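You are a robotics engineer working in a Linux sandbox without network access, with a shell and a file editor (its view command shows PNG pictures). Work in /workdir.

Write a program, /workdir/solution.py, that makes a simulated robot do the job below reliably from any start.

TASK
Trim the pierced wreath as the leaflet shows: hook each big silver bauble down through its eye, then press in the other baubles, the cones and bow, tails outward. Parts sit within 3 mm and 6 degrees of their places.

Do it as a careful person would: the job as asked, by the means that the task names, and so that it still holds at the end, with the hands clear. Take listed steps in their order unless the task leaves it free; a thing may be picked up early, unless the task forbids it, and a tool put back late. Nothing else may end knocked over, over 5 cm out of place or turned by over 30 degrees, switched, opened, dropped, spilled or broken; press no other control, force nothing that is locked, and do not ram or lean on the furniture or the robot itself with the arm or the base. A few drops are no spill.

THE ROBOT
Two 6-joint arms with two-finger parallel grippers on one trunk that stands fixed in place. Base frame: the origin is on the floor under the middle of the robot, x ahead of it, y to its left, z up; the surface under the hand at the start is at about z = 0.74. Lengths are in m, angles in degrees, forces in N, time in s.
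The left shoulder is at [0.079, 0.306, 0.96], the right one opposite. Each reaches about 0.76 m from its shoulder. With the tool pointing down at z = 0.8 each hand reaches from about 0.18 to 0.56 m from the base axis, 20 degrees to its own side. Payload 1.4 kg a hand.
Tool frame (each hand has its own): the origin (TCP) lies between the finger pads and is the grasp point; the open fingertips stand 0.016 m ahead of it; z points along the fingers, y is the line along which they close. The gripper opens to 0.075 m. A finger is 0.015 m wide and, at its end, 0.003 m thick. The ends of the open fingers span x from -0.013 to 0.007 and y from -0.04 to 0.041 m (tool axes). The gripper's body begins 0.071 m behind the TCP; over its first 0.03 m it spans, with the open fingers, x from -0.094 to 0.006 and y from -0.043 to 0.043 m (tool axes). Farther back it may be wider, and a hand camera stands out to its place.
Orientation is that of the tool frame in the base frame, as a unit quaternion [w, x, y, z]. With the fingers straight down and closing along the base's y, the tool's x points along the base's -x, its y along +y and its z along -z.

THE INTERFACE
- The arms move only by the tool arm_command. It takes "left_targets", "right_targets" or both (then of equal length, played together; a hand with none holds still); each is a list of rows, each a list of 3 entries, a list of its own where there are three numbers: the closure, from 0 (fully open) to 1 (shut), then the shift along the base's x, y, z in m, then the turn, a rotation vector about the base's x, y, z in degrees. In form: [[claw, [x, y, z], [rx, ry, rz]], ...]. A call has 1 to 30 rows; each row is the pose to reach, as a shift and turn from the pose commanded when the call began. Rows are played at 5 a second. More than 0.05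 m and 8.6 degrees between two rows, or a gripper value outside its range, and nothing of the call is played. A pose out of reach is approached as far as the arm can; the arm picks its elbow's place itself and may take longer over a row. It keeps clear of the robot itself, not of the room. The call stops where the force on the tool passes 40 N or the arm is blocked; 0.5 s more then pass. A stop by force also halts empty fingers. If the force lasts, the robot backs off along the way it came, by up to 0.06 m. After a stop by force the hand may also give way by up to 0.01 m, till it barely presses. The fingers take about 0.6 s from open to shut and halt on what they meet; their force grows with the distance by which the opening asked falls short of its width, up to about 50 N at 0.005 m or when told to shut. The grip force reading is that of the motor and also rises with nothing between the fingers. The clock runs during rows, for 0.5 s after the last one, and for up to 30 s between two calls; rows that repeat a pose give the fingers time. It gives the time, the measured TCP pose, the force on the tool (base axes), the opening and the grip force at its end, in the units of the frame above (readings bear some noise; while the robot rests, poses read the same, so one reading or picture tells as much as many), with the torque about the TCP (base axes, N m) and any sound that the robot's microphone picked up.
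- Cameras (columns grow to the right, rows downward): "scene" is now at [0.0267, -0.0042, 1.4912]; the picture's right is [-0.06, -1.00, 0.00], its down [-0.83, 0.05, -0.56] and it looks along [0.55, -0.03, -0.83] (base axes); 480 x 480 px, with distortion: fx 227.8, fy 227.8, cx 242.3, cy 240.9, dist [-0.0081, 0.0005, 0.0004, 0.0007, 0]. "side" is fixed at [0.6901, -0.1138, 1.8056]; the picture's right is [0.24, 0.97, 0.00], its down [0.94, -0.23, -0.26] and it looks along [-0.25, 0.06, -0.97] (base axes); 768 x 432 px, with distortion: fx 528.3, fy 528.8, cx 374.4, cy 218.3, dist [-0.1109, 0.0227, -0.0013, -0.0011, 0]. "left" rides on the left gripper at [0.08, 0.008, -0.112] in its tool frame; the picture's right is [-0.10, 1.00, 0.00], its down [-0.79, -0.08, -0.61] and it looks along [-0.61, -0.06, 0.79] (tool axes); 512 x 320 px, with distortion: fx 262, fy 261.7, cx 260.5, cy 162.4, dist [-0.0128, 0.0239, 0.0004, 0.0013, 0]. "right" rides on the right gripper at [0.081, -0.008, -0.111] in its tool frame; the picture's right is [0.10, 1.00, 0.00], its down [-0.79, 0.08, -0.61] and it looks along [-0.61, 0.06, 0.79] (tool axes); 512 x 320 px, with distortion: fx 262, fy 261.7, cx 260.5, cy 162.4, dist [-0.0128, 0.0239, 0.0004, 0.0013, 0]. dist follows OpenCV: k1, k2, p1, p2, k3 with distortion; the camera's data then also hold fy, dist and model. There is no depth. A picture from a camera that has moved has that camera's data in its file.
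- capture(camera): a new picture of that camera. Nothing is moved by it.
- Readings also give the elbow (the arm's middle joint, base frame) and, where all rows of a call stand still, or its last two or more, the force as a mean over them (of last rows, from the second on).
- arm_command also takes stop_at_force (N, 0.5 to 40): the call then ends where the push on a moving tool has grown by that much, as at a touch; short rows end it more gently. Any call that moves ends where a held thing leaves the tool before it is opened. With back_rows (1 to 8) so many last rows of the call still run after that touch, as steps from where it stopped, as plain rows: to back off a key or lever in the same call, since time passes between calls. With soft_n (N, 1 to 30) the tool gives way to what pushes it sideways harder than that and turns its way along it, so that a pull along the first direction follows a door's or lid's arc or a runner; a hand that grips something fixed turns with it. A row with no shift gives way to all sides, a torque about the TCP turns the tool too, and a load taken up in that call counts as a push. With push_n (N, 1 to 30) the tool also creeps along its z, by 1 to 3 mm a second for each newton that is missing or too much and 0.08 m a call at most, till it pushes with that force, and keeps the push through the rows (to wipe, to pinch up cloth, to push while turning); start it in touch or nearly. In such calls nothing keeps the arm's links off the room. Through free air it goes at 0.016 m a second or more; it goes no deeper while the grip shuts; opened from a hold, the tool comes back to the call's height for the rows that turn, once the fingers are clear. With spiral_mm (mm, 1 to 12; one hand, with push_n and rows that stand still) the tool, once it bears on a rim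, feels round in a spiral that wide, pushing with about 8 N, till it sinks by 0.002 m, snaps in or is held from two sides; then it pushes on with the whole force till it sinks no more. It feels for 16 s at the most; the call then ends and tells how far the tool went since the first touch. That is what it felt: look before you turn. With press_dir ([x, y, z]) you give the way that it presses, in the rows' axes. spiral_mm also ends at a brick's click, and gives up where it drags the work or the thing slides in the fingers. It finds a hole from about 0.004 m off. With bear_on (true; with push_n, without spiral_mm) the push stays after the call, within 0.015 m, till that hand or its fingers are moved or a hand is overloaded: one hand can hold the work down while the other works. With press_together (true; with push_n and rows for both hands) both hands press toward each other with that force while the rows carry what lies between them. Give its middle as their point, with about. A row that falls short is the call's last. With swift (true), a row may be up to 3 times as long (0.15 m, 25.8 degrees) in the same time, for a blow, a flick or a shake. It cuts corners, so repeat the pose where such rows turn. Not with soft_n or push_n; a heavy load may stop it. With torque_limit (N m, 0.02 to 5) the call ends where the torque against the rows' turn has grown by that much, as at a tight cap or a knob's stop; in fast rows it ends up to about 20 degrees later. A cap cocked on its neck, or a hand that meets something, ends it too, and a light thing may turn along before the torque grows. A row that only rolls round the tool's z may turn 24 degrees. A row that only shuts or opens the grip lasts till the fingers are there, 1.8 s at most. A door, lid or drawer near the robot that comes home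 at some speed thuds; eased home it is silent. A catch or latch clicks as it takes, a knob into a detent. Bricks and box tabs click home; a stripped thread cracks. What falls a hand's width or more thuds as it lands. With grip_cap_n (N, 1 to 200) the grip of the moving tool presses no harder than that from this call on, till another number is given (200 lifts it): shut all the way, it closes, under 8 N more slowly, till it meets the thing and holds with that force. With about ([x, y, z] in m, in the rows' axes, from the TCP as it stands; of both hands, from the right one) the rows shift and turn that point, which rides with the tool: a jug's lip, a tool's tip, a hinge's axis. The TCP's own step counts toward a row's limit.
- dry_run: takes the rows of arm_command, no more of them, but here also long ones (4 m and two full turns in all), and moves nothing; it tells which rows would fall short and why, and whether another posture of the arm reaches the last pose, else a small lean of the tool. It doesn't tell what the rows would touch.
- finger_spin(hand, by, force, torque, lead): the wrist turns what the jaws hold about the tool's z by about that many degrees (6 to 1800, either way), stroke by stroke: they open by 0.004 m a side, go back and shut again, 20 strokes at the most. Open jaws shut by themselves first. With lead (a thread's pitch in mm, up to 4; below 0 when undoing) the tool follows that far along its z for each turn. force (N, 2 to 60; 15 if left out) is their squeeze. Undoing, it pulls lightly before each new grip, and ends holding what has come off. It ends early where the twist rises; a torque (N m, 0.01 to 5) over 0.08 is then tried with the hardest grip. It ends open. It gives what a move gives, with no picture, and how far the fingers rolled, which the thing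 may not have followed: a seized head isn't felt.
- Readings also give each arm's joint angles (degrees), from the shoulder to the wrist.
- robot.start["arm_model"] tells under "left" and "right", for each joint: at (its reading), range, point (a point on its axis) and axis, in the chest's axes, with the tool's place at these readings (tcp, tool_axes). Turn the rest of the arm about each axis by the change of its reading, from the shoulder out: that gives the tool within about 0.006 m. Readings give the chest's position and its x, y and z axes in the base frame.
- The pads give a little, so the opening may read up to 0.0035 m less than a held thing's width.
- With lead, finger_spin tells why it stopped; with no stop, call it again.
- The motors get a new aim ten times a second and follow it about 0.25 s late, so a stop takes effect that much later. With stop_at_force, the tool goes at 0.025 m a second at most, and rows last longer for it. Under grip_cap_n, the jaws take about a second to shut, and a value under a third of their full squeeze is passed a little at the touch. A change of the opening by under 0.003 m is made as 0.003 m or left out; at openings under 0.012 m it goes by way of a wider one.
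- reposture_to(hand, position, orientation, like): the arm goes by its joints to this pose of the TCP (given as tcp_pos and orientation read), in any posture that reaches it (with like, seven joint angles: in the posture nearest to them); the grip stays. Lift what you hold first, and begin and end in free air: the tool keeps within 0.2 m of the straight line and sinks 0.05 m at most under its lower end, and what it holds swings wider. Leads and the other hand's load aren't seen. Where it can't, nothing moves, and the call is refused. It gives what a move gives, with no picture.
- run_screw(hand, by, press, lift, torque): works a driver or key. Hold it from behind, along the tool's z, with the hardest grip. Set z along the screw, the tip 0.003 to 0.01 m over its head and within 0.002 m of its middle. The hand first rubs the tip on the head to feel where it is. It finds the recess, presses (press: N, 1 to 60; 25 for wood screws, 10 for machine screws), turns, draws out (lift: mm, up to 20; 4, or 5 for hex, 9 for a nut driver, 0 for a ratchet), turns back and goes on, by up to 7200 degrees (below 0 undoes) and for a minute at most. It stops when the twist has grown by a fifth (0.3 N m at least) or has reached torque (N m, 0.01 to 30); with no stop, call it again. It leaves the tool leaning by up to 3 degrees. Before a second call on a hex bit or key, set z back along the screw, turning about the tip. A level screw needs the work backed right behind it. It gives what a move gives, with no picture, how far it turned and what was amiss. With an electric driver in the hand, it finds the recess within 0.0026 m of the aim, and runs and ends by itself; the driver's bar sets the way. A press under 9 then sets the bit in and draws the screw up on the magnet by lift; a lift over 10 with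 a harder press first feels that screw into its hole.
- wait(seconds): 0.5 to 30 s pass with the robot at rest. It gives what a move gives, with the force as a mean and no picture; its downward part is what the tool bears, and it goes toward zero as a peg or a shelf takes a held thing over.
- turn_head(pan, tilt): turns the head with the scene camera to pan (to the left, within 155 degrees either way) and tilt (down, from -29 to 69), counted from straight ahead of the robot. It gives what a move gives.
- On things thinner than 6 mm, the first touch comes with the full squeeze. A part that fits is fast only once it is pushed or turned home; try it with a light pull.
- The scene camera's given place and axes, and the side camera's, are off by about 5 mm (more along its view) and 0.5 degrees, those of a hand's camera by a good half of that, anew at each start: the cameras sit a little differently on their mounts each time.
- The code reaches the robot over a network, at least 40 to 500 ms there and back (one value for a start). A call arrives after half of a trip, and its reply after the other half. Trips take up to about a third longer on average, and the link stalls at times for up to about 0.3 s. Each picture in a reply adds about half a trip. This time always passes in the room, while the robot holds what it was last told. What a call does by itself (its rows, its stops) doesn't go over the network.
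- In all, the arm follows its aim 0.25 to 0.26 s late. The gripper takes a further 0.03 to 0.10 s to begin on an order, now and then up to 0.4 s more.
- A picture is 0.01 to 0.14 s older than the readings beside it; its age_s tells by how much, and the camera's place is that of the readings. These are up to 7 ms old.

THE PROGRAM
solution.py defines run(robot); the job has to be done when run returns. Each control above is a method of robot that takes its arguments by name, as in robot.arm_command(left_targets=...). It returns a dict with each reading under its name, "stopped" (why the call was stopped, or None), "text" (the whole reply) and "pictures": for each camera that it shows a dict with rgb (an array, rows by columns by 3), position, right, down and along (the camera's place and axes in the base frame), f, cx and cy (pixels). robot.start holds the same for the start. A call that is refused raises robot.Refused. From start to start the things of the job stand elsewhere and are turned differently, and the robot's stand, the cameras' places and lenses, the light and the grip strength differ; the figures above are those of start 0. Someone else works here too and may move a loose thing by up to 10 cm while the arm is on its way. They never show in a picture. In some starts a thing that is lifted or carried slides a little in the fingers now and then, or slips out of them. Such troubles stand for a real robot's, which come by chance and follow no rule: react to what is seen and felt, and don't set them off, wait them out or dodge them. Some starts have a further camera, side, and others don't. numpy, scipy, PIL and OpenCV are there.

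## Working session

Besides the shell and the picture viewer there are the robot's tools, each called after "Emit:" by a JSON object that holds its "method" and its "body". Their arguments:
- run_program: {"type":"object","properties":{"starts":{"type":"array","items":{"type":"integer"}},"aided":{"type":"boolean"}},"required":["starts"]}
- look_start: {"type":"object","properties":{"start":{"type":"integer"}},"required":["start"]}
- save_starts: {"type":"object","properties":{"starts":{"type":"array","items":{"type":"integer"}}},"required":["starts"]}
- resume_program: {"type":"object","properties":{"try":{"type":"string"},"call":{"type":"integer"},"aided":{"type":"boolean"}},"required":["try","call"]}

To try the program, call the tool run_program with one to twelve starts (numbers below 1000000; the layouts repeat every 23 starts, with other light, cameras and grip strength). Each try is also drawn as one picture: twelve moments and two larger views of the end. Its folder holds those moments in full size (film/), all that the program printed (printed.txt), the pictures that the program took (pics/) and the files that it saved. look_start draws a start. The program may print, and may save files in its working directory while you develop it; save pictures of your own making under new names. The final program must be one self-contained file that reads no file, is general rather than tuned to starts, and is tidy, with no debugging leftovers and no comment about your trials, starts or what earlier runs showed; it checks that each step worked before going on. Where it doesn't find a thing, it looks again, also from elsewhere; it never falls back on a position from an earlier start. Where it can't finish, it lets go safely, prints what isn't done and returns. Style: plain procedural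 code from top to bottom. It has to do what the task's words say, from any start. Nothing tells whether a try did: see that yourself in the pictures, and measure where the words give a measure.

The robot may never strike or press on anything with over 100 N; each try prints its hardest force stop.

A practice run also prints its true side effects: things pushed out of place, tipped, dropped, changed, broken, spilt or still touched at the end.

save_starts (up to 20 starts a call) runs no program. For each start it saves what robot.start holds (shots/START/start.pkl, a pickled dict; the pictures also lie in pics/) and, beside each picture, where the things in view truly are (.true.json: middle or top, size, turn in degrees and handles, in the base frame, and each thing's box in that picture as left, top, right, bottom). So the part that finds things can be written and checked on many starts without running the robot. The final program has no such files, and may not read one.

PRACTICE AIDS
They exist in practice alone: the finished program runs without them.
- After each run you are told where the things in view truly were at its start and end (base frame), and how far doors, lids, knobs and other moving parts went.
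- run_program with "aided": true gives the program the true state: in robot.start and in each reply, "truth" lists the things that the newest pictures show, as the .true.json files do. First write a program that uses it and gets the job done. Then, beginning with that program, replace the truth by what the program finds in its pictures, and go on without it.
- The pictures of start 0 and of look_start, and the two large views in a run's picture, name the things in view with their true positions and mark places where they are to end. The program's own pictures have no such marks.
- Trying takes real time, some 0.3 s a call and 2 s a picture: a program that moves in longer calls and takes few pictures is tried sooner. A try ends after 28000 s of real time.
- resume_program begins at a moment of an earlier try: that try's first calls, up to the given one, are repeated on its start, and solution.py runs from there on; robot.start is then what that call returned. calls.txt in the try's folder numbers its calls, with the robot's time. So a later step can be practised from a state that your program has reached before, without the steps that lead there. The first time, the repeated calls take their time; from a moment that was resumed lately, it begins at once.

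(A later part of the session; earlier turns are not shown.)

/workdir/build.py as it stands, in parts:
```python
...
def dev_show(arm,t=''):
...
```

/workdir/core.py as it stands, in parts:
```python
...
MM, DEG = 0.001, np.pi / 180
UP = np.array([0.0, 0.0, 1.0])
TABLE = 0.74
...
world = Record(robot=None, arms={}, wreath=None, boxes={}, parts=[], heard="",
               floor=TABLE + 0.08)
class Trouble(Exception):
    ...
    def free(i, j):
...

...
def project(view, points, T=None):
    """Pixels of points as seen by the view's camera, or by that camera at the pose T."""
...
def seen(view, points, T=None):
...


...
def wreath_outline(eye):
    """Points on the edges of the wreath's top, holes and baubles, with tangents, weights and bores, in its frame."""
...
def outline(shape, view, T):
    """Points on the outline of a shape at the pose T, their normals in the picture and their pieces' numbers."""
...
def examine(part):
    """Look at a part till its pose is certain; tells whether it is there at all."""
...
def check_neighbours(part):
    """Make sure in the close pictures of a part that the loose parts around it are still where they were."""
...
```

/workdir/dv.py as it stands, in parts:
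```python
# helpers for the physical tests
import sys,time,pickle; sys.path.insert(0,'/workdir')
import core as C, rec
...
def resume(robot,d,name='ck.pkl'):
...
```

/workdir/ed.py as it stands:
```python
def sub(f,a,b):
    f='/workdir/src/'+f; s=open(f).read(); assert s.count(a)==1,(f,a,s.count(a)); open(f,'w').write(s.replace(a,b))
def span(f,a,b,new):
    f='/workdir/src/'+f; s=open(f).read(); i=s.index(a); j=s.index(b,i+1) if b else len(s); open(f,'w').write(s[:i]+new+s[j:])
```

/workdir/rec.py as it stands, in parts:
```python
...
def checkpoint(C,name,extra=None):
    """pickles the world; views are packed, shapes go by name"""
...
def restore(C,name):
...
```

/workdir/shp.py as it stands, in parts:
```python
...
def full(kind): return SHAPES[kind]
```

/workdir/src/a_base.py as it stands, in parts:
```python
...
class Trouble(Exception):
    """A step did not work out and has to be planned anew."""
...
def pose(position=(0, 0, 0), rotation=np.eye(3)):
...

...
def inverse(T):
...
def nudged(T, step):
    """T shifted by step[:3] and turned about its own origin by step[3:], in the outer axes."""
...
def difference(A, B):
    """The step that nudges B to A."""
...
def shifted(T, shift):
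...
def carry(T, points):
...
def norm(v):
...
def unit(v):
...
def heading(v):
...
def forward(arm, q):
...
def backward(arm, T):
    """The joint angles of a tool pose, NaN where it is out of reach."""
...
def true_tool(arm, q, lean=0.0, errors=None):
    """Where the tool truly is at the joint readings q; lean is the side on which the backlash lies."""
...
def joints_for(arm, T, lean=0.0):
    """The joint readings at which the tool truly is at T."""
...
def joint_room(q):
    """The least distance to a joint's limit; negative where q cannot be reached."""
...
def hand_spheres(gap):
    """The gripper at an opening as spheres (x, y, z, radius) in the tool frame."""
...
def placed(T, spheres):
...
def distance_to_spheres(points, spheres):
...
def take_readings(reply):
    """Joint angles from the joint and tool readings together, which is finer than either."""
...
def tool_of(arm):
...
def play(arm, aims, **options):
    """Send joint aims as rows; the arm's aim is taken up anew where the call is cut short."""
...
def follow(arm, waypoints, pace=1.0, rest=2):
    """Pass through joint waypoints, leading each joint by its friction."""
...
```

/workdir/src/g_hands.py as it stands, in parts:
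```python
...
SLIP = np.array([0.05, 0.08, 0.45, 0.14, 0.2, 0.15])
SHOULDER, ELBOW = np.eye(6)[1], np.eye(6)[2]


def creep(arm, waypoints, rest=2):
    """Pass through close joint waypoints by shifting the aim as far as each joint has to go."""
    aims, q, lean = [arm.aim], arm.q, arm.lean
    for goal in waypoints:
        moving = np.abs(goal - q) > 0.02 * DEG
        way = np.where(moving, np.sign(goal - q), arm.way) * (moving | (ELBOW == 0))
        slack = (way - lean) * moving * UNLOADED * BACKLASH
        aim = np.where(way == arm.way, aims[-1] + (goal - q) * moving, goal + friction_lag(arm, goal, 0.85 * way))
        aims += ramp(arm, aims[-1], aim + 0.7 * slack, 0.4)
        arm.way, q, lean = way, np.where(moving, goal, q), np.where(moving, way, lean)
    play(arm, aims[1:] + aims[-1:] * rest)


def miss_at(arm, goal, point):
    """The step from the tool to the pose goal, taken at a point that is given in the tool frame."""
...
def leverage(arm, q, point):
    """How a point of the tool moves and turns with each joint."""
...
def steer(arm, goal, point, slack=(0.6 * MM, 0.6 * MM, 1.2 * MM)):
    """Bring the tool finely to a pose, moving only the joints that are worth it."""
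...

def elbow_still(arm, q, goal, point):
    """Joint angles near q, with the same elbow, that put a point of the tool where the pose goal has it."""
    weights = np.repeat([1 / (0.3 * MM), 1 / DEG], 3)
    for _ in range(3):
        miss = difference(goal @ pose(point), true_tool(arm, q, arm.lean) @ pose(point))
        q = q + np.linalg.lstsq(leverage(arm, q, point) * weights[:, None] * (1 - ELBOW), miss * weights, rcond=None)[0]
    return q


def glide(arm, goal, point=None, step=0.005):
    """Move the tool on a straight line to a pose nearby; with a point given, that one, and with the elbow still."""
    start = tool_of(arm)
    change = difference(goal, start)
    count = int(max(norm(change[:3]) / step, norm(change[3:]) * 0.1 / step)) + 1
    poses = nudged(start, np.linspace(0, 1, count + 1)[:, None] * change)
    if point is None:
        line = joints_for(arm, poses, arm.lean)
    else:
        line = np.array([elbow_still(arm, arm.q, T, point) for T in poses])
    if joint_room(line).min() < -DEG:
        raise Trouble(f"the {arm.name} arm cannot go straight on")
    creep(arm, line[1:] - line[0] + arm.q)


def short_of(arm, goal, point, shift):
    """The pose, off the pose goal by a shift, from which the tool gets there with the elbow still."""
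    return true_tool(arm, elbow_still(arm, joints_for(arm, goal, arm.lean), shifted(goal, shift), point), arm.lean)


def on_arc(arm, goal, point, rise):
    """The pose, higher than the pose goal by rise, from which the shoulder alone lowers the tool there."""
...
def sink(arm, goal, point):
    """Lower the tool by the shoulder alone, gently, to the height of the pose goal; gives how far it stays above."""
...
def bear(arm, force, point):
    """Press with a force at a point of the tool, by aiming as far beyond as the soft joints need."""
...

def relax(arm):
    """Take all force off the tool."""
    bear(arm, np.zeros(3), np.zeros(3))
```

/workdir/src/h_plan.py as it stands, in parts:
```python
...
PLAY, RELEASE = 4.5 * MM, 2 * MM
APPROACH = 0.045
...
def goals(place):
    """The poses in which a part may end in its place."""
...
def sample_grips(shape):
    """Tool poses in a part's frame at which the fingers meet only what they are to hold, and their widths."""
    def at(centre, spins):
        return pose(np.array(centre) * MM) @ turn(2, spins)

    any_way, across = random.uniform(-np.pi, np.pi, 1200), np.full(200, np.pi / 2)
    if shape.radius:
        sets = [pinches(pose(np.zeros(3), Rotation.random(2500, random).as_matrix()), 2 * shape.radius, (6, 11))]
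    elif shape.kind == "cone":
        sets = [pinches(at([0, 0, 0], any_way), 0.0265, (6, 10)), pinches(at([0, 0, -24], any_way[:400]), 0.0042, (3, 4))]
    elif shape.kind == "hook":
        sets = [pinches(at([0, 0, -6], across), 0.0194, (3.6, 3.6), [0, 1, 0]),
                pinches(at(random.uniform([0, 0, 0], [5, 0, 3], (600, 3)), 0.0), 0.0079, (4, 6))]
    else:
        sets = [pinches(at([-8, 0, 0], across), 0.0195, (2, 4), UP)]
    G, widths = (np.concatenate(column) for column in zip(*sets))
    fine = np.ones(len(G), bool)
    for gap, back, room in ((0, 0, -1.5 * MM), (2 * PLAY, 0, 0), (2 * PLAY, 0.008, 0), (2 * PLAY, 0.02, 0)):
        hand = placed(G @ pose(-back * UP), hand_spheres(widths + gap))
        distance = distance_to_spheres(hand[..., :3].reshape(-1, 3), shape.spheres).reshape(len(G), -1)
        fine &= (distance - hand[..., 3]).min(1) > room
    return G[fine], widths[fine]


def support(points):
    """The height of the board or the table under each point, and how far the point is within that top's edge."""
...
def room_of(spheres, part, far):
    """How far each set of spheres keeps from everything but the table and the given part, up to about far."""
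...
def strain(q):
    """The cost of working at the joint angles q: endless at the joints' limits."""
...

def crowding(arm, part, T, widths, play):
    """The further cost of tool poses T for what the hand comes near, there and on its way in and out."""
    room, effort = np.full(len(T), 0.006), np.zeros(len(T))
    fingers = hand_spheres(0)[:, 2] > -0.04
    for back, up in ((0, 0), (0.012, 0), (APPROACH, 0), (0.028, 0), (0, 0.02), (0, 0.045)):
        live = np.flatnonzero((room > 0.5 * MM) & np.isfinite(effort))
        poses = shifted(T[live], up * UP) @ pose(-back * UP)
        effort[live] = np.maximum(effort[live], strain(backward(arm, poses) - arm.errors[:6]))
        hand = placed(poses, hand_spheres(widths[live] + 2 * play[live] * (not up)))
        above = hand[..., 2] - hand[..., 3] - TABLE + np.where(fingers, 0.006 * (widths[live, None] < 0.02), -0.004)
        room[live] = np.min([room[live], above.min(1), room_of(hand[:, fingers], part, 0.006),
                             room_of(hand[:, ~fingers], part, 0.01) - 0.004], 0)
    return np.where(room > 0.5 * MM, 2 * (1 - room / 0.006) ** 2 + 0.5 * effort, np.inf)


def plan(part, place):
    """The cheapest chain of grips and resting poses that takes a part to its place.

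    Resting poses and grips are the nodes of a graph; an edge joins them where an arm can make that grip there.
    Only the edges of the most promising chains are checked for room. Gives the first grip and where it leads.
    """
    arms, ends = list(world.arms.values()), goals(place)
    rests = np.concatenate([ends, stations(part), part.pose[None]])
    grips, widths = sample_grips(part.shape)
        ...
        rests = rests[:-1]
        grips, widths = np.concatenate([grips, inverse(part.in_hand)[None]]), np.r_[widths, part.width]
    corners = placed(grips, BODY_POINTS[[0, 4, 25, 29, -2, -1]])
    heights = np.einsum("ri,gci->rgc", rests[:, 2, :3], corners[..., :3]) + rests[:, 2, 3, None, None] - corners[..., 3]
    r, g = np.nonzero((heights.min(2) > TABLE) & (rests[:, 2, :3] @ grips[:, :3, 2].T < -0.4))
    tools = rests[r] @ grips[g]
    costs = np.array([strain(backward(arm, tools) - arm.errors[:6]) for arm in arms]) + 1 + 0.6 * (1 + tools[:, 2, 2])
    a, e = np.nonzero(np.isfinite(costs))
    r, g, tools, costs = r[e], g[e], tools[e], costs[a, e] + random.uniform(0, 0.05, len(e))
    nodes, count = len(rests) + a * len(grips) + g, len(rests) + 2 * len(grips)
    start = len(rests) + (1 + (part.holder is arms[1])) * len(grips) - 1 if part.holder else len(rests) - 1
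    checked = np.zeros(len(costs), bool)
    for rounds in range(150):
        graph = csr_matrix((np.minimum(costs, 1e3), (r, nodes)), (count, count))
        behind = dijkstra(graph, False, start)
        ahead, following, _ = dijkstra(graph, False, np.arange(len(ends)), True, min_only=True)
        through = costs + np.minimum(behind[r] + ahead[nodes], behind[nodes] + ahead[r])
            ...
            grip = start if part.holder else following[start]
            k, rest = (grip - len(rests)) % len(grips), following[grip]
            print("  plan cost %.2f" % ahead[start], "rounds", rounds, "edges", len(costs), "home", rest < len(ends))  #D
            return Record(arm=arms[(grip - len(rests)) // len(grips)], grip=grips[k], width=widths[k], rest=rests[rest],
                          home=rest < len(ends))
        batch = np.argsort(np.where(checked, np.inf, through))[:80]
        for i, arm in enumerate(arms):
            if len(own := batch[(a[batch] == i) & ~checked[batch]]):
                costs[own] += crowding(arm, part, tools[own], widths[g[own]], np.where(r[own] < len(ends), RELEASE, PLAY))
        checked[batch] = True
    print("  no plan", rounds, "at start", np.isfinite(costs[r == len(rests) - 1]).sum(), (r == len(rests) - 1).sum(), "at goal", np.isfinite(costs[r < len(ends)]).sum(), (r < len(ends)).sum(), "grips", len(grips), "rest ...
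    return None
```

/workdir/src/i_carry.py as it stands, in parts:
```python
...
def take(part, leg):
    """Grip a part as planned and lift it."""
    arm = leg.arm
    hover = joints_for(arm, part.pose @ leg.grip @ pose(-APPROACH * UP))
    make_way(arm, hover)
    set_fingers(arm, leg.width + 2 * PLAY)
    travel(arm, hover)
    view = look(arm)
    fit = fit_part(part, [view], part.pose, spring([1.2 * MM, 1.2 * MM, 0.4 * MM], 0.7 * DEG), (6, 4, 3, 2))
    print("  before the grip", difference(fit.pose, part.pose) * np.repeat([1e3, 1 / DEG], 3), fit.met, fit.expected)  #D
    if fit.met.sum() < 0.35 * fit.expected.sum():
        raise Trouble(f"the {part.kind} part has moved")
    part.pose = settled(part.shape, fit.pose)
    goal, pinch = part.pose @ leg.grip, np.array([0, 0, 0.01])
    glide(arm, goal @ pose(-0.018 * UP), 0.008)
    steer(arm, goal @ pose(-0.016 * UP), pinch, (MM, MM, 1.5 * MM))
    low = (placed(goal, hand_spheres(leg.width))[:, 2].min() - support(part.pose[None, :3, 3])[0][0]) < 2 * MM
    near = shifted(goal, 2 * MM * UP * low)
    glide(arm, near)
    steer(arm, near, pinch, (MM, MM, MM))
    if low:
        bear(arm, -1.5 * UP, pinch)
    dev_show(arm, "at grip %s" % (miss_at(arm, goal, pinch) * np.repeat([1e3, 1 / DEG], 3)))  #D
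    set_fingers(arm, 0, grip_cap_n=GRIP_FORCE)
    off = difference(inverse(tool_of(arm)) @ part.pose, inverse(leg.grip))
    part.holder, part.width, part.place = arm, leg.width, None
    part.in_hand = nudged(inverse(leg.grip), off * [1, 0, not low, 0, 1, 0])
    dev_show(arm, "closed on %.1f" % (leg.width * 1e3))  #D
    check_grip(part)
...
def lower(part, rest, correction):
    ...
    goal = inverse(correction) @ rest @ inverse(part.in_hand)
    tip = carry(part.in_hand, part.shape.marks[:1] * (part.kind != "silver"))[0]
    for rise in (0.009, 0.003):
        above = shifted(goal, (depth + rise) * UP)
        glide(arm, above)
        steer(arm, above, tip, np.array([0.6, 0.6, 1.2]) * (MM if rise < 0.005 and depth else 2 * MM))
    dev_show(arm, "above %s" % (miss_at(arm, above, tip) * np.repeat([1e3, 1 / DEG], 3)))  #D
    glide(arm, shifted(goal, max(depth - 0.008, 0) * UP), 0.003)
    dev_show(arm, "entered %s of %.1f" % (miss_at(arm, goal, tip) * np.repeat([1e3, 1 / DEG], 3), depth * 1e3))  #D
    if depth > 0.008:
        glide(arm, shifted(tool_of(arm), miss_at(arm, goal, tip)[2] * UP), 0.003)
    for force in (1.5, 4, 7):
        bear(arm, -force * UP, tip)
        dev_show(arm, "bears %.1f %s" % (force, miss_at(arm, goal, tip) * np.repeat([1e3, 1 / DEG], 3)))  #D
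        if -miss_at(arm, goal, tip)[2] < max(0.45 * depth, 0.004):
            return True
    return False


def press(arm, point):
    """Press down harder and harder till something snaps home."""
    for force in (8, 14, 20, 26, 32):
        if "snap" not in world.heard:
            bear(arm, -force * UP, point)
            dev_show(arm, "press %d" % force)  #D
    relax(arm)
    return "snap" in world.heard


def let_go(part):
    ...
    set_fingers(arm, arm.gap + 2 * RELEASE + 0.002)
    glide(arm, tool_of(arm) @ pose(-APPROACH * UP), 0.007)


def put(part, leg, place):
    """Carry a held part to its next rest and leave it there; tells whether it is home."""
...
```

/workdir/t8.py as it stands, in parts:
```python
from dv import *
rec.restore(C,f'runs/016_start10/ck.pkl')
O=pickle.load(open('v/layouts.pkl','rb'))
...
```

```bash
cd /workdir; python3 - <<'EOF'
from ed import *
span('g_hands.py','def elbow_still','def short_of','''def elbow_still(arm, q, goal, point):
    """Joint angles near q, with the same elbow, that put a point of the tool where the pose goal has it."""
    weights = np.repeat([1 / (0.3 * MM), 1 / DEG], 3)
    for _ in range(4):
        miss = difference(goal @ pose(point), true_tool(arm, q, arm.lean) @ pose(point)) * weights
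        q = q + np.linalg.lstsq(leverage(arm, q, point) * weights[:, None] * (1 - ELBOW), miss, rcond=None)[0]
    return q, norm(miss)


def glide(arm, goal, point=PINCH, step=0.005):
    """Move a point of the tool on a straight line to a pose nearby, with the elbow still if that will do."""
    start = tool_of(arm) @ pose(point)
    change = difference(goal @ pose(point), start)
    count = int(max(norm(change[:3]) / step, norm(change[3:]) * 0.1 / step)) + 1
    poses = nudged(start, np.linspace(0, 1, count + 1)[:, None] * change) @ pose(-point)
    if elbow_still(arm, arm.q, goal, point)[1] < 1.6:
        line = np.array([elbow_still(arm, arm.q, T, point)[0] for T in poses])
    else:
        line = joints_for(arm, poses, arm.lean)
    if joint_room(line).min() < -DEG:
        raise Trouble(f"the {arm.name} arm cannot go straight on")
    creep(arm, line[1:] - line[0] + arm.q)


''')
sub('g_hands.py','''    return true_tool(arm, elbow_still(arm, joints_for(arm, goal, arm.lean), shifted(goal, shift), point), arm.lean)
''','''    q, turned = elbow_still(arm, joints_for(arm, goal, arm.lean), shifted(goal, shift), point)
    return true_tool(arm, q, arm.lean) if turned < 4 and joint_room(q) > 0 else shifted(goal, shift)
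''')
sub('g_hands.py','''SHOULDER, ELBOW = np.eye(6)[1], np.eye(6)[2]
''','''SHOULDER, ELBOW = np.eye(6)[1], np.eye(6)[2]
PINCH = np.array([0, 0, 0.01])
''')
sub('g_hands.py','''def creep(''','''def way_out(T):
    """The steepest direction in which the open fingers at the tool pose T can leave what lies between them."""
    return unit(UP - T[..., :3, 1] * T[..., 2, 1, None])


def creep(''')
sub('h_plan.py','''    for gap, back, room in ((0, 0, -1.5 * MM), (2 * PLAY, 0, 0), (2 * PLAY, 0.008, 0), (2 * PLAY, 0.02, 0)):
        hand = placed(G @ pose(-back * UP), hand_spheres(widths + gap))
''','''    for gap, room in ((0, -1.5 * MM), (2 * PLAY, 0)):
        hand = placed(G, hand_spheres(widths + gap))
''')
span('h_plan.py','def crowding','def plan','''def crowding(arm, part, rests, grips, widths, play):
    """The further cost of grips for what the hand comes near, there and on its way in and out."""
    T, room, effort = rests @ grips, np.full(len(grips), 0.006), np.zeros(len(grips))
    fingers = hand_spheres(0)[:, 2] > -0.04
    for out, up in ((0, 0), (0.008, 0), (APPROACH, 0), (0.018, 0), (0.03, 0), (0, 0.02), (0, 0.045)):
        live = np.flatnonzero((room > 0.5 * MM) & np.isfinite(effort))
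        if not len(live):
            break
        poses = shifted(T[live], up * UP + out * way_out(T[live]))
        effort[live] = np.maximum(effort[live], strain(backward(arm, poses) - arm.errors[:6]))
        hand = placed(poses, hand_spheres(widths[live] + 2 * play[live] * (not up)))
        above = hand[..., 2] - hand[..., 3] - TABLE + np.where(fingers, 0.006 * (widths[live, None] < 0.02), -0.004)
        room[live] = np.min([room[live], above.min(1), room_of(hand[:, fingers], part, 0.006),
                             room_of(hand[:, ~fingers], part, 0.01) - 0.004], 0)
        if out:
            own = placed(inverse(rests[live]), hand)
            distance = distance_to_spheres(own[..., :3].reshape(-1, 3), part.shape.spheres).reshape(len(live), -1)
            room[live] *= (distance - own[..., 3]).min(1) > -0.5 * MM
    return np.where(room > 0.5 * MM, 2 * (1 - room / 0.006) ** 2 + 0.5 * effort, np.inf)


''')
sub('h_plan.py','''                costs[own] += crowding(arm, part, tools[own], widths[g[own]], np.where(r[own] < len(ends), RELEASE, PLAY))
''','''                play = np.where(r[own] < len(ends), RELEASE, PLAY)
                costs[own] += crowding(arm, part, rests[r[own]], grips[g[own]], widths[g[own]], play)
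''')
sub('h_plan.py','r, g, tools, costs = r[e], g[e], tools[e], costs','r, g, costs = r[e], g[e], costs')
span('i_carry.py','''    hover = joints_for(arm, part.pose @ leg.grip''','''    make_way''','''    goal = part.pose @ leg.grip
    hover = joints_for(arm, shifted(goal, APPROACH * way_out(goal)))
''')
span('i_carry.py','''    goal, pinch = part.pose @ leg.grip''','''    dev_show(arm, "at grip''','''    goal = part.pose @ leg.grip
    ready = short_of(arm, goal, PINCH, 0.022 * way_out(goal))
    glide(arm, ready, PINCH, 0.008)
    steer(arm, ready, PINCH, (MM, MM, 2 * MM))
    low = (placed(goal, hand_spheres(leg.width))[:, 2].min() - support(part.pose[None, :3, 3])[0][0]) < 2 * MM
    near = on_arc(arm, goal, PINCH, 2.5 * MM) if low else goal
    glide(arm, near)
    steer(arm, near, PINCH, (MM, MM, MM))
    if low:
        sink(arm, goal, PINCH)
''')
sub('i_carry.py','miss_at(arm, goal, pinch)','miss_at(arm, goal, PINCH)')
sub('i_carry.py','''    if low:
        relax(arm)
    glide(arm, shifted(tool_of(arm), 0.04 * UP), 0.007)''','''    glide(arm, shifted(tool_of(arm), 0.04 * UP), PINCH, 0.007)''')
span('i_carry.py','''    tip = carry(part.in_hand, part.shape.marks[:1] * (part.kind != "silver"))[0]''','def press','''    tip = carry(part.in_hand, part.shape.marks[:1] * (part.kind != "silver"))[0]
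    loose = part.kind == "silver" or not depth
    mouth = goal if loose else shifted(goal, (depth - MM) * UP)
    above = on_arc(arm, mouth, tip, 3.5 * MM)
    ready = short_of(arm, above, tip, 0.008 * UP)
    glide(arm, ready, tip)
    steer(arm, ready, tip, (MM, MM, 2 * MM))
    glide(arm, above, tip)
    steer(arm, above, tip)
    dev_show(arm, "above %s" % (miss_at(arm, above, tip) * np.repeat([1e3, 1 / DEG], 3)))  #D
    stays = sink(arm, shifted(mouth, -3 * MM * UP * (not loose)), tip)
    dev_show(arm, "sunk %s stays %.1f" % (miss_at(arm, mouth, tip) * np.repeat([1e3, 1 / DEG], 3), stays * 1e3))  #D
    if loose:
        return stays < 3 * MM
    for force in (2, 4, 7):
        if stays < 1.5 * MM:
            glide(arm, shifted(tool_of(arm), miss_at(arm, goal, tip)[2] * UP), tip, 0.003)
        bear(arm, -force * UP, tip)
        dev_show(arm, "bears %.1f %s" % (force, miss_at(arm, goal, tip) * np.repeat([1e3, 1 / DEG], 3)))  #D
        stays = -miss_at(arm, mouth, tip)[2] + 3 * MM
        if -miss_at(arm, goal, tip)[2] < 0.45 * depth:
            return True
    return False


''')
sub('i_carry.py','''    glide(arm, tool_of(arm) @ pose(-APPROACH * UP), 0.007)
''','''    start = tool_of(arm)
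    glide(arm, short_of(arm, start, PINCH, 0.022 * way_out(start)))
    glide(arm, shifted(start, APPROACH * way_out(start)), PINCH, 0.008)
''')
EOF
python3 build.py; cat > solution.py <<'EOF'
import sys; sys.path.insert(0,'/workdir')
from dv import *
def run(robot):
    world.robot=rec.Rec(robot); resume(robot,'016_start10')
    try:
      for place in (0,1,2):
        goal=goals(place)[0]
        part=min((p for p in world.parts if p.kind=='silver' and p.place is None),key=lambda p:norm(p.pose[:3,3]-goal[:3,3]))
        print('PLACE',place,goal[:3,3]*1e3,heading(goal[:3,0])/DEG)
        print(examine(part)); check_neighbours(part)
        leg=plan(part,place); take(part,leg); home=put(part,leg,place)
        part.place=place
        examine(part)
        print('result',difference(part.pose,goal)*np.repeat([1e3,1/DEG],3))
        take_readings(world.robot.wait(seconds=.5)); rec.checkpoint(C,'ck%d.pkl'%place); print('calls',world.robot.n,world.robot.clock)
    except Trouble as t:
        print('TROUBLE',t); rec.checkpoint(C,'tr.pkl')
EOF
```

```text
(no output)
```

Emit:
{"method": "resume_program", "body": {"try": "016_start10", "call": 107, "aided": true}}

```text
start 10: the program ran to its end; ended at 405 s after 95 calls; force stops 0; side effects: wr large2 is still touched; picture: runs/023_start10/film.png
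truly, at the start (base frame, m): pierced wreath middle [0.417, -0.063, 0.756], turned -90.0 degrees; big eyed bauble middle [0.296, 0.26, 0.786], turned -149.0 degrees; big eyed bauble middle [0.371, 0.26, 0.786], turned -149.0 degrees; big eyed bauble middle [0.446, 0.26, 0.786], turned -149.0 degrees; beaded wreath hook middle [0.546, 0.141, 0.744], turned -157.0 degrees; capless red bauble middle [0.33, -0.448, 0.758], turned 75.0 degrees; capless gold bauble middle [0.275, -0.185, 0.758], turned -66.0 degrees; beaded wreath hook middle [0.248, 0.147, 0.744], turned 88.0 degrees; capless red bauble middle [0.342, -0.316, 0.782], turned -90.0 degrees; capless gold bauble middle [0.342, -0.388, 0.782], turned -90.0 degrees; beaded wreath hook middle [0.416, 0.325, 0.744], turned -105.0 degrees; capless red bauble middle [0.404, -0.316, 0.782], turned -90.0 degrees; capless gold bauble middle [0.61, -0.351, 0.758], turned 12.0 degrees; stemmed pine cone middle [0.521, -0.471, 0.753], turned -102.0 degrees; stemmed pine cone middle [0.432, -0.488, 0.753], turned 72.0 degrees; velvet bow middle [0.51, -0.352, 0.77], turned -90.0 degrees
truly, at the end (base frame, m): pierced wreath middle [0.417, -0.062, 0.756], turned -90.0 degrees; big eyed bauble middle [0.372, 0.039, 0.788], turned 109.0 degrees; big eyed bauble middle [0.372, -0.164, 0.788], turned 71.0 degrees; big eyed bauble middle [0.536, -0.084, 0.84], turned -178.0 degrees; beaded wreath hook middle [0.546, 0.141, 0.744], turned -157.0 degrees; capless red bauble middle [0.33, -0.448, 0.758], turned 75.0 degrees; capless gold bauble middle [0.275, -0.185, 0.758], turned -66.0 degrees; beaded wreath hook middle [0.248, 0.147, 0.744], turned 88.0 degrees; capless red bauble middle [0.342, -0.316, 0.782], turned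 -90.0 degrees; capless gold bauble middle [0.342, -0.388, 0.782], turned -90.0 degrees; beaded wreath hook middle [0.416, 0.325, 0.744], turned -105.0 degrees; capless red bauble middle [0.404, -0.316, 0.782], turned -90.0 degrees; capless gold bauble middle [0.61, -0.351, 0.758], turned 12.0 degrees; stemmed pine cone middle [0.521, -0.471, 0.753], turned -102.0 degrees; stemmed pine cone middle [0.432, -0.488, 0.753], turned 72.0 degrees; velvet bow middle [0.51, -0.352, 0.77], turned -90.0 degrees
.18 -0.5  -0.21  0.3  -0.04 -0.58] t=296 n=134 tool [ 363.58 -162.62  800.59] F [ 0.5 -1.4  1.7] gap 55.5 []
   sunk [ 0.43 -1.4  -0.11  0.15 -0.14 -0.58] stays 0.1 t=299 n=136 tool [ 362.34 -160.75  796.88] F [-3.5  2.4  3. ] gap 55.5 []
  left at [-0.43  1.4   0.11 -0.15  0.14  0.58]
  examine silver [ 363.06 -163.45  791.61] z [-0.01 -0.01  1.  ] [137.  14.  31.] [151.  18.  37.] ('TRUE', [0.372, -0.164, 0.788], 71.0, 113)
result [ 0.01  0.13  0.2   0.74 -0.83  0.07]
calls 145 312.7
PLACE 1 [363.75  33.3  791.41] 18.613664229171015
  examine silver [300.75 250.79 789.23] z [ 0.01 -0.01  1.  ] [137.   0.  11.] [158.   0.  19.] ('TRUE', [0.295, 0.26, 0.786], -149.0, 114)
  examine silver [300.56 250.72 789.85] z [ 0.   -0.02  1.  ] [211.  11.  34.] [232.  14.  42.] ('TRUE', [0.295, 0.26, 0.786], -149.0, 114)
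True
  plan cost 2.04 rounds 1 edges 41001 home True
  before the grip [ 0.75  0.08 -0.01 -0.35 -0.1   0.26] [54.  1. 16.] [76.  1. 17.]
   at grip [ 0.21 -0.26  0.03 -0.12 -0.15 -0.2 ] t=338 n=160 tool [301.59 251.7  799.31] F [ 1.9  1.1 -3.5] gap 65.5 []
   closed on 56.9 t=339 n=161 tool [301.52 251.79 800.23] F [1.5 1.5 0.4] gap 55.5 []
  register left 0.79 [-0.54  0.86 -0.34  0.05  0.03  0.  ]
the right arm has no place to look from
  in hand [-0.15 -0.13 -0.19  0.1   1.1  -0.09] [41.  0.  0.] [53.  0.  0.] ('TRUE', [0.446, 0.26, 0.786], -149.0, 114)
   above [ 0.04  0.11  0.53 -0.1  -0.38 -0.28] t=360 n=174 tool [365.03  32.54 804.49] F [-1.5  0.4  1.7] gap 55.5 []
   sunk [-0.28  0.37 -0.33 -0.03 -0.29 -0.29] stays 0.3 t=361 n=175 tool [364.16  33.33 801.72] F [-3.3  1.1  2.7] gap 55.5 []
  left at [ 0.28 -0.37  0.33  0.03  0.29  0.29]
  examine silver [363.79  33.05 791.27] z [-0.   -0.01  1.  ] [120.   6.  24.] [155.  15.  32.] ('TRUE', [0.372, 0.039, 0.788], 109.0, 114)
result [  0.03  -0.25  -0.14   0.36   0.07 -42.08]
calls 184 375.4
PLACE 2 [527.79 -80.44 791.41] 91.91366422272539
  examine silver [450.77 250.73 790.68] z [-0.  0.  1.] [118.  22.  43.] [130.  28.  44.] ('TRUE', [0.446, 0.26, 0.786], -149.0, 114)
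True
  plan cost 2.29 rounds 1 edges 18557 home True
  before the grip [ 0.19  0.28 -0.12  0.03  0.02 -0.01] [64. 21. 11.] [75. 21. 15.]
   at grip [-0.85 -0.37  0.25  0.21  0.28 -0.14] t=397 n=198 tool [448.16 252.1  796.77] F [-1.9 -1.8  2.4] gap 65.5 []
   closed on 56.9 t=399 n=199 tool [448.01 252.11 796.68] F [-0.6 -1.5  2. ] gap 55.5 []
  register left 0.00 [ 0.    0.01 -0.    0.   -0.    0.  ]
TROUBLE the wreath has moved
```

```bash
cd /workdir; cat runs/023_start10/printed.txt | cut -c1-190
```

```text
PLACE 0 [ 363.04 -163.59  791.41] -19.101335766523775
  examine silver [376.78 251.59 790.71] z [ 0. -0.  1.] [136.  28.  27.] [150.  30.  31.] ('TRUE', [0.371, 0.26, 0.786], -149.0, 114)
True
  plan cost 2.12 rounds 1 edges 52625 home True
  before the grip [-0.32 -0.95 -0.15  0.15  0.03 -0.05] [77.  0. 10.] [80.  0. 10.]
   at grip [ 0.38 -1.59  0.82  0.08 -0.37 -0.71] t=280 n=125 tool [375.27 249.94 795.85] F [-2.2  1.5  0.4] gap 66.0 []
   closed on 56.9 t=281 n=126 tool [375.67 249.54 795.71] F [-1.8  2.6  1.8] gap 55.5 []
  register left 0.81 [ 0.14 -0.75 -0.04 -0.04  0.06  0.04]
the right arm has no place to look from
  in hand [-0.74 -0.22  0.48  0.18  0.89 -0.28] [47.  0.  0.] [51.  0.  0.] ('TRUE', [0.445, 0.26, 0.786], -149.0, 114)
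   above [-0.18 -0.5  -0.21  0.3  -0.04 -0.58] t=296 n=134 tool [ 363.58 -162.62  800.59] F [ 0.5 -1.4  1.7] gap 55.5 []
   sunk [ 0.43 -1.4  -0.11  0.15 -0.14 -0.58] stays 0.1 t=299 n=136 tool [ 362.34 -160.75  796.88] F [-3.5  2.4  3. ] gap 55.5 []
  left at [-0.43  1.4   0.11 -0.15  0.14  0.58]
  examine silver [ 363.06 -163.45  791.61] z [-0.01 -0.01  1.  ] [137.  14.  31.] [151.  18.  37.] ('TRUE', [0.372, -0.164, 0.788], 71.0, 113)
result [ 0.01  0.13  0.2   0.74 -0.83  0.07]
calls 145 312.7
PLACE 1 [363.75  33.3  791.41] 18.613664229171015
  examine silver [300.75 250.79 789.23] z [ 0.01 -0.01  1.  ] [137.   0.  11.] [158.   0.  19.] ('TRUE', [0.295, 0.26, 0.786], -149.0, 114)
  examine silver [300.56 250.72 789.85] z [ 0.   -0.02  1.  ] [211.  11.  34.] [232.  14.  42.] ('TRUE', [0.295, 0.26, 0.786], -149.0, 114)
True
  plan cost 2.04 rounds 1 edges 41001 home True
  before the grip [ 0.75  0.08 -0.01 -0.35 -0.1   0.26] [54.  1. 16.] [76.  1. 17.]
   at grip [ 0.21 -0.26  0.03 -0.12 -0.15 -0.2 ] t=338 n=160 tool [301.59 251.7  799.31] F [ 1.9  1.1 -3.5] gap 65.5 []
   closed on 56.9 t=339 n=161 tool [301.52 251.79 800.23] F [1.5 1.5 0.4] gap 55.5 []
  register left 0.79 [-0.54  0.86 -0.34  0.05  0.03  0.  ]
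the right arm has no place to look from
  in hand [-0.15 -0.13 -0.19  0.1   1.1  -0.09] [41.  0.  0.] [53.  0.  0.] ('TRUE', [0.446, 0.26, 0.786], -149.0, 114)
   above [ 0.04  0.11  0.53 -0.1  -0.38 -0.28] t=360 n=174 tool [365.03  32.54 804.49] F [-1.5  0.4  1.7] gap 55.5 []
   sunk [-0.28  0.37 -0.33 -0.03 -0.29 -0.29] stays 0.3 t=361 n=175 tool [364.16  33.33 801.72] F [-3.3  1.1  2.7] gap 55.5 []
  left at [ 0.28 -0.37  0.33  0.03  0.29  0.29]
  examine silver [363.79  33.05 791.27] z [-0.   -0.01  1.  ] [120.   6.  24.] [155.  15.  32.] ('TRUE', [0.372, 0.039, 0.788], 109.0, 114)
result [  0.03  -0.25  -0.14   0.36   0.07 -42.08]
calls 184 375.4
PLACE 2 [527.79 -80.44 791.41] 91.91366422272539
  examine silver [450.77 250.73 790.68] z [-0.  0.  1.] [118.  22.  43.] [130.  28.  44.] ('TRUE', [0.446, 0.26, 0.786], -149.0, 114)
True
  plan cost 2.29 rounds 1 edges 18557 home True
  before the grip [ 0.19  0.28 -0.12  0.03  0.02 -0.01] [64. 21. 11.] [75. 21. 15.]
   at grip [-0.85 -0.37  0.25  0.21  0.28 -0.14] t=397 n=198 tool [448.16 252.1  796.77] F [-1.9 -1.8  2.4] gap 65.5 []
   closed on 56.9 t=399 n=199 tool [448.01 252.11 796.68] F [-0.6 -1.5  2. ] gap 55.5 []
  register left 0.00 [ 0.    0.01 -0.    0.   -0.    0.  ]
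TROUBLE the wreath has moved
```

```bash
cd /workdir; cat > o.py <<'EOF'
# offline helpers
import sys; sys.path.insert(0,'/workdir')
import core as C, rec, pickle
from core import *
def load(d,name='tr.pkl'):
    x=rec.restore(C,f'/workdir/runs/{d}/{name}'); return x
def img(v): return np.ascontiguousarray((255*np.clip((v.rgb-12)/255,0,1)**.8*(.7+.3*v.free[...,None])).astype(np.uint8))
def dots(im,px,c=(0,255,0),k=1,r=.6):
    for x in px: cv2.circle(im,tuple(np.round((x+.5)*k*16-8).astype(int)),int(r*16),c,-1,cv2.LINE_AA,4)
def crop(v,part,poses,size=300,half=.055):
    T=poses[0]; u=project(v,T[None,:3,3])[0]; r=half/norm(T[:3,3]-v.pose[:3,3])*v.focal[0]; k=size/2/r; M=np.array([[k,0,size/2-k*u[0]],[0,k,size/2-k*u[1]]])
    c=cv2.warpAffine(img(v),M,(size,size),flags=cv2.INTER_CUBIC)
    for T,col in zip(poses,((0,255,0),(255,0,255),(0,255,255))):
        p,n,_=outline(part.shape,v,T)
        if len(p): dots(c,project(v,carry(T,p))@M[:,:2].T+M[:,2],col)
    return c
def save(name,im): cv2.imwrite('/workdir/v/'+name+'.png',im[:,:,::-1])
EOF
cat > t12.py <<'EOF'
from o import *
load('023_start10'); a=world.arms['left']; v=a.view
cam=inverse(world.wreath)@v.pose
P,t,w,b=wreath_outline(cam[:3,3]); use=seen(v,P,cam)
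im=cv2.resize(img(v),None,fx=2,fy=2); dots(im,project(v,P[use],cam),k=2,r=1.2)
p=[p for p in world.parts if p.place==1][0]
row=np.hstack([crop(u,p,[p.pose,goals(1)[0]]) for u in p.views])
save('a',np.vstack([im,np.pad(row,((0,0),(0,1024-row.shape[1]),(0,0)))]))
print(use.sum(),np.unique(b[use],return_counts=True))
EOF
python3 t12.py
```

```text
173 (array([0.  , 0.  , 0.01, 0.02, 0.09, 0.14]), array([11,  8, 29, 32, 40, 53]))
```

View /workdir/v/a.png

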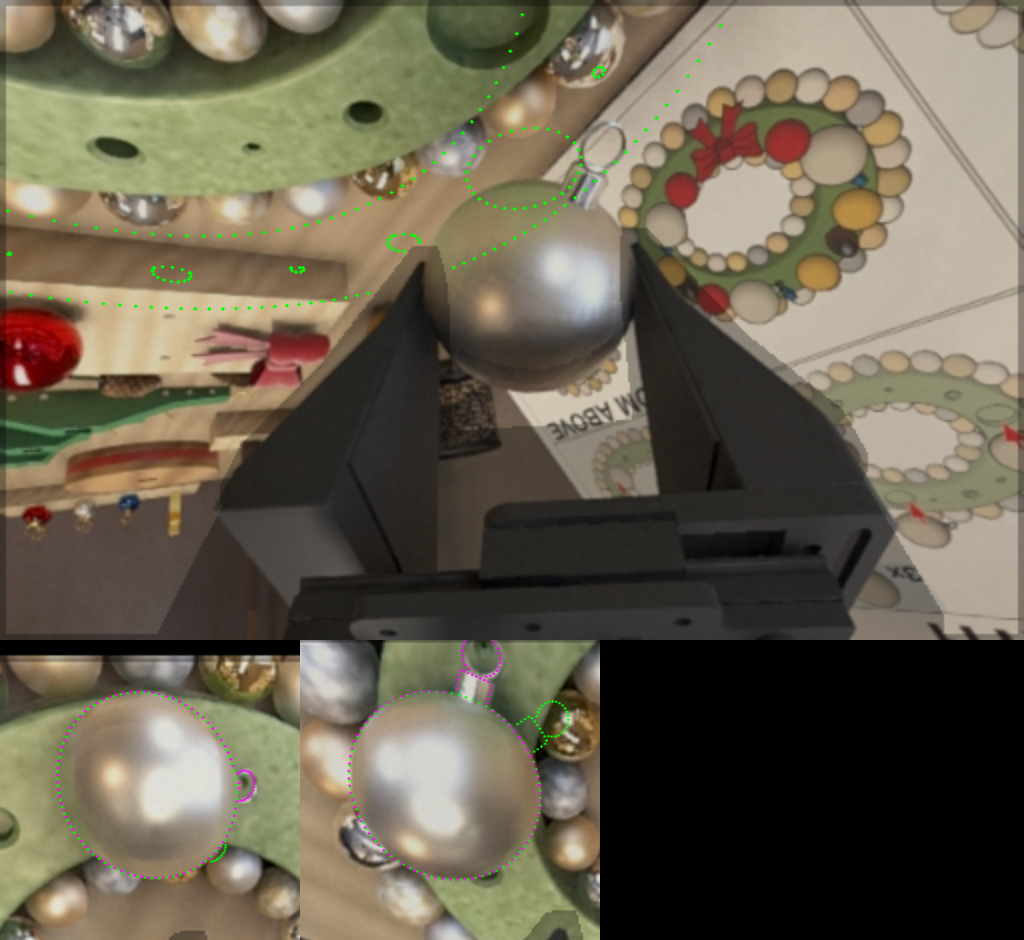

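```bash
cd /workdir; cat > t12.py <<'EOF'
from o import *
import json,glob
load('023_start10'); a=world.arms['left']; v=a.view
print(a.q/DEG,(a.aim-a.q)/DEG,a.force,tool_of(a)[:3,3],forward(a,a.q)[:3,3],v.pose[:3,3],(forward(a,a.q)@MOUNTS['left'])[:3,3])
f=sorted(glob.glob('runs/023_start10/pics/*left.json'))[-1]; print(f,open(f).read())
p=[p for p in world.parts if p.holder][0]; print((tool_of(a)@p.in_hand)[:3,3])
EOF
python3 t12.py; tail -4 runs/023_start10/calls.txt
```

```text
[-39.57  75.44  23.31  55.08  -0.69 -15.42] [ 0.23  3.61 -6.36  2.9   0.73  0.21] [ 3.7 -2.7  0.7] [ 0.52 -0.08  0.82] [ 0.52 -0.07  0.81] [0.44 0.02 0.88] [0.45 0.03 0.88]
runs/023_start10/pics/239_left.json {"position": [0.4548, 0.0257, 0.8807], "right": [0.8465, 0.5109, 0.1499], "down": [0.1216, -0.4598, 0.8796], "along": [0.5183, -0.7264, -0.4513], "f": 262.0, "cx": 260.5, "cy": 162.4, "fy": 261.7, "dist": [-0.0128, 0.0239, 0.0004, 0.0013, 0], "model": "radial", "age_s": 0.022}
[ 0.52 -0.08  0.81]
199 399.0 s arm_command
200 401.5 s arm_command
201 404.7 s arm_command
202 404.7 s capture
```

```bash
cd /workdir; cat > solution.py <<'EOF'
import sys; sys.path.insert(0,'/workdir')
from dv import *
def run(robot):
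    world.robot=rec.Rec(robot); print({k:v for k,v in robot.start.items() if k.startswith('left') or 'reach' in k or k=='stopped'}); resume(robot,'023_start10','tr.pkl')
    a=world.arms['left']; np.set_printoptions(precision=4)
    print('aim',a.aim/DEG,forward(a,a.aim)[:3,3])
    for k in range(3):
        r=world.robot.wait(seconds=1); take_readings(r); print(r['left_tcp_pos'],r['left_orientation'],r['left_joint angles'],r['left_elbow'],a.q/DEG)
        p=robot.capture(camera='left'); print(p['pictures']['left']['position'],[t['centre'] for t in p['truth'] if 'eyed' in t['name']])
EOF
```

```text
(no output)
```

Emit:
{"method": "resume_program", "body": {"try": "023_start10", "call": 201, "aided": true}}

```text
start 10: the program ran to its end; ended at 410 s after 6 calls; force stops 0; side effects: wr large2 is still touched; picture: runs/024_start10/film.png
truly, at the start (base frame, m): pierced wreath middle [0.417, -0.063, 0.756], turned -90.0 degrees; big eyed bauble middle [0.296, 0.26, 0.786], turned -149.0 degrees; big eyed bauble middle [0.371, 0.26, 0.786], turned -149.0 degrees; big eyed bauble middle [0.446, 0.26, 0.786], turned -149.0 degrees; beaded wreath hook middle [0.546, 0.141, 0.744], turned -157.0 degrees; capless red bauble middle [0.33, -0.448, 0.758], turned 75.0 degrees; capless gold bauble middle [0.275, -0.185, 0.758], turned -66.0 degrees; beaded wreath hook middle [0.248, 0.147, 0.744], turned 88.0 degrees; capless red bauble middle [0.342, -0.316, 0.782], turned -90.0 degrees; capless gold bauble middle [0.342, -0.388, 0.782], turned -90.0 degrees; beaded wreath hook middle [0.416, 0.325, 0.744], turned -105.0 degrees; capless red bauble middle [0.404, -0.316, 0.782], turned -90.0 degrees; capless gold bauble middle [0.61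, -0.351, 0.758], turned 12.0 degrees; stemmed pine cone middle [0.521, -0.471, 0.753], turned -102.0 degrees; stemmed pine cone middle [0.432, -0.488, 0.753], turned 72.0 degrees; velvet bow middle [0.51, -0.352, 0.77], turned -90.0 degrees
truly, at the end (base frame, m): pierced wreath middle [0.417, -0.062, 0.756], turned -90.0 degrees; big eyed bauble middle [0.372, 0.039, 0.788], turned 109.0 degrees; big eyed bauble middle [0.372, -0.164, 0.788], turned 71.0 degrees; big eyed bauble middle [0.516, -0.067, 0.805], turned -178.0 degrees; beaded wreath hook middle [0.546, 0.141, 0.744], turned -157.0 degrees; capless red bauble middle [0.33, -0.448, 0.758], turned 75.0 degrees; capless gold bauble middle [0.275, -0.185, 0.758], turned -66.0 degrees; beaded wreath hook middle [0.248, 0.147, 0.744], turned 88.0 degrees; capless red bauble middle [0.342, -0.316, 0.782], turned -90.0 degrees; capless gold bauble middle [0.342, -0.388, 0.782], turned -90.0 degrees; beaded wreath hook middle [0.416, 0.325, 0.744], turned -105.0 degrees; capless red bauble middle [0.404, -0.316, 0.782], turned -90.0 degrees; capless gold bauble middle [0.61, -0.351, 0.758], turned 12.0 degrees; stemmed pine cone middle [0.521, -0.471, 0.753], turned -102.0 degrees; stemmed pine cone middle [0.432, -0.488, 0.753], turned 72.0 degrees; velvet bow middle [0.51, -0.352, 0.77], turned -90.0 degrees
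{'stopped': None, 'left_tcp_pos': [0.5246, -0.0713, 0.8142], 'left_orientation': [0.22, 0.451, 0.863, -0.053], 'left_wrist_force': [2.5, -3.0, 0.4], 'left_mean force': [-5.3, 3.94, 0.24], 'left_ft_torque': [0.04, 0.08, -0.09], 'left_finger_gap': 0.0555, 'left_grasp_force': 34.4, 'left_joint angles': [39.6, 75.4, 0.0, 23.3, 55.1, 89.3, -15.4], 'left_elbow': [0.2719, 0.124, 1.027], "left joints allow a turn about the tool's z of": [100.0, -130.0]}
aim [-39.3388  79.0508  16.9442  57.9875   0.045  -15.2163] [ 0.5286 -0.069   0.8097]
[0.5244, -0.071, 0.8126] [0.219, 0.451, 0.864, -0.052] [39.6, 75.4, 0.0, 23.7, 54.9, 89.3, -15.4] [0.272, 0.124, 1.0258] [-39.5662  75.3857  23.686   54.8916  -0.6544 -15.4116]
[0.4541 0.0266 0.8789] [[0.372, 0.039, 0.788], [0.372, -0.164, 0.788], [0.516, -0.068, 0.805]]
[0.5243, -0.0709, 0.8125] [0.219, 0.451, 0.864, -0.052] [39.6, 75.4, 0.0, 23.7, 54.9, 89.3, -15.4] [0.272, 0.124, 1.0258] [-39.565   75.3884  23.6964  54.9041  -0.6542 -15.4113]
[0.454  0.0267 0.8787] [[0.372, 0.039, 0.788], [0.372, -0.164, 0.788], [0.516, -0.068, 0.805]]
[0.5243, -0.0708, 0.8123] [0.218, 0.451, 0.864, -0.052] [39.6, 75.4, 0.0, 23.7, 54.9, 89.4, -15.4] [0.272, 0.124, 1.0258] [-39.5731  75.4034  23.7056  54.9145  -0.5997 -15.4078]
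[0.454  0.0267 0.8786] [[0.372, 0.039, 0.788], [0.372, -0.164, 0.788], [0.516, -0.067, 0.805]]
```

```bash
cd /workdir; cat > solution.py <<'EOF'
import sys; sys.path.insert(0,'/workdir')
from dv import *
def run(robot):
    world.robot=rec.Rec(robot); resume(robot,'023_start10','tr.pkl')
    a=world.arms['left']; np.set_printoptions(precision=3); part=[p for p in world.parts if p.holder][0]
    print(a.errors[:6]/DEG)
    def pr(t):
        p=robot.capture(camera='left'); print(t,a.q[1:4]/DEG,p['pictures']['left']['position'],'mine',carry(tool_of(a)@part.in_hand,np.array([[.0093,0,-.003]]))[0]+[0,.0027,0],[t['centre'] for t in p['truth'] if 'eyed' in t['name']][-1])
    for k in range(4): pr('now')
    q=a.q.copy()
    for e in (40,32,28,25,22,19,28,36):
        d=e*DEG-q[2]; follow(a,[q+d*np.array([0,-.55,1,-.45,0,0])]); pr(e); take_readings(robot.wait(seconds=1)); pr('later')
EOF
```

```text
(no output)
```

Emit:
{"method": "resume_program", "body": {"try": "023_start10", "call": 201, "aided": true}}

```text
start 10: the program ran to its end; ended at 428 s after 36 calls; force stops 0; side effects: wr large2 is still touched; picture: runs/025_start10/film.png
truly, at the start (base frame, m): pierced wreath middle [0.417, -0.063, 0.756], turned -90.0 degrees; big eyed bauble middle [0.296, 0.26, 0.786], turned -149.0 degrees; big eyed bauble middle [0.371, 0.26, 0.786], turned -149.0 degrees; big eyed bauble middle [0.446, 0.26, 0.786], turned -149.0 degrees; beaded wreath hook middle [0.546, 0.141, 0.744], turned -157.0 degrees; capless red bauble middle [0.33, -0.448, 0.758], turned 75.0 degrees; capless gold bauble middle [0.275, -0.185, 0.758], turned -66.0 degrees; beaded wreath hook middle [0.248, 0.147, 0.744], turned 88.0 degrees; capless red bauble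 middle [0.342, -0.316, 0.782], turned -90.0 degrees; capless gold bauble middle [0.342, -0.388, 0.782], turned -90.0 degrees; beaded wreath hook middle [0.416, 0.325, 0.744], turned -105.0 degrees; capless red bauble middle [0.404, -0.316, 0.782], turned -90.0 degrees; capless gold bauble middle [0.61, -0.351, 0.758], turned 12.0 degrees; stemmed pine cone middle [0.521, -0.471, 0.753], turned -102.0 degrees; stemmed pine cone middle [0.432, -0.488, 0.753], turned 72.0 degrees; velvet bow middle [0.51, -0.352, 0.77], turned -90.0 degrees
truly, at the end (base frame, m): pierced wreath middle [0.417, -0.062, 0.756], turned -90.0 degrees; big eyed bauble middle [0.372, 0.039, 0.788], turned 109.0 degrees; big eyed bauble middle [0.372, -0.164, 0.788], turned 71.0 degrees; big eyed bauble middle [0.507, -0.059, 0.803], turned -178.0 degrees; beaded wreath hook middle [0.546, 0.141, 0.744], turned -157.0 degrees; capless red bauble middle [0.33, -0.448, 0.758], turned 75.0 degrees; capless gold bauble middle [0.275, -0.185, 0.758], turned -66.0 degrees; beaded wreath hook middle [0.248, 0.147, 0.744], turned 88.0 degrees; capless red bauble middle [0.342, -0.316, 0.782], turned -90.0 degrees; capless gold bauble middle [0.342, -0.388, 0.782], turned -90.0 degrees; capless red bauble middle [0.404, -0.316, 0.782], turned -90.0 degrees; capless gold bauble middle [0.61, -0.351, 0.758], turned 12.0 degrees; stemmed pine cone middle [0.521, -0.471, 0.753], turned -102.0 degrees; stemmed pine cone middle [0.432, -0.488, 0.753], turned 72.0 degrees; velvet bow middle [0.51, -0.352, 0.77], turned -90.0 degrees; wreath leaflet middle [0.708, -0.086, 0.873], turned -88.0 degrees
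[-0.303 -0.366 -0.201 -3.253  0.132  1.947]
now [75.405 23.313 55.118] [0.455 0.025 0.881] mine [ 0.522 -0.069  0.808] [0.536, -0.084, 0.84]
now [75.405 23.313 55.118] [0.455 0.026 0.881] mine [ 0.522 -0.069  0.808] [0.534, -0.083, 0.836]
now [75.405 23.313 55.118] [0.455 0.026 0.881] mine [ 0.522 -0.069  0.808] [0.532, -0.081, 0.833]
now [75.405 23.313 55.118] [0.455 0.026 0.88 ] mine [ 0.522 -0.069  0.808] [0.53, -0.08, 0.829]
40 [63.492 43.    45.291] [0.445 0.035 0.897] mine [ 0.514 -0.062  0.828] [0.497, -0.051, 0.806]
later [62.808 42.916 45.614] [0.445 0.035 0.902] mine [ 0.515 -0.063  0.835] [0.513, -0.065, 0.835]
32 [70.434 31.303 50.778] [0.453 0.027 0.889] mine [ 0.522 -0.068  0.819] [0.52, -0.07, 0.82]
later [70.466 31.091 50.809] [0.453 0.027 0.888] mine [ 0.522 -0.069  0.82 ] [0.52, -0.07, 0.819]
28 [72.418 28.781 52.555] [0.452 0.029 0.883] mine [ 0.52  -0.067  0.81 ] [0.516, -0.067, 0.81]
later [72.133 29.423 52.222] [0.452 0.029 0.882] mine [ 0.52  -0.067  0.81 ] [0.516, -0.067, 0.81]
25 [73.587 27.106 53.612] [0.452 0.028 0.88 ] mine [ 0.519 -0.067  0.807] [0.515, -0.067, 0.807]
later [73.572 27.19  53.595] [0.452 0.028 0.879] mine [ 0.519 -0.067  0.806] [0.515, -0.067, 0.806]
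22 [79.078 19.793 58.706] [0.449 0.03  0.867] mine [ 0.513 -0.061  0.786] [0.513, -0.065, 0.794]
later [78.72 19.62 57.52] [0.452 0.027 0.869] mine [ 0.518 -0.066  0.792] [0.512, -0.064, 0.791]
19 [77.984 19.597 57.105] [0.454 0.026 0.874] mine [ 0.521 -0.068  0.799] [0.514, -0.066, 0.798]
later [77.972 19.588 57.101] [0.454 0.026 0.874] mine [ 0.521 -0.068  0.799] [0.514, -0.066, 0.799]
28 [71.106 29.132 51.842] [0.454 0.027 0.89 ] mine [ 0.523 -0.071  0.822] [0.504, -0.057, 0.797]
later [71.027 30.001 51.779] [0.453 0.028 0.889] mine [ 0.521 -0.068  0.818] [0.517, -0.068, 0.818]
36 [68.992 36.495 50.405] [0.443 0.035 0.88 ] mine [ 0.509 -0.058  0.803] [0.506, -0.059, 0.803]
later [68.969 36.481 50.387] [0.443 0.035 0.881] mine [ 0.509 -0.058  0.804] [0.507, -0.059, 0.803]
```

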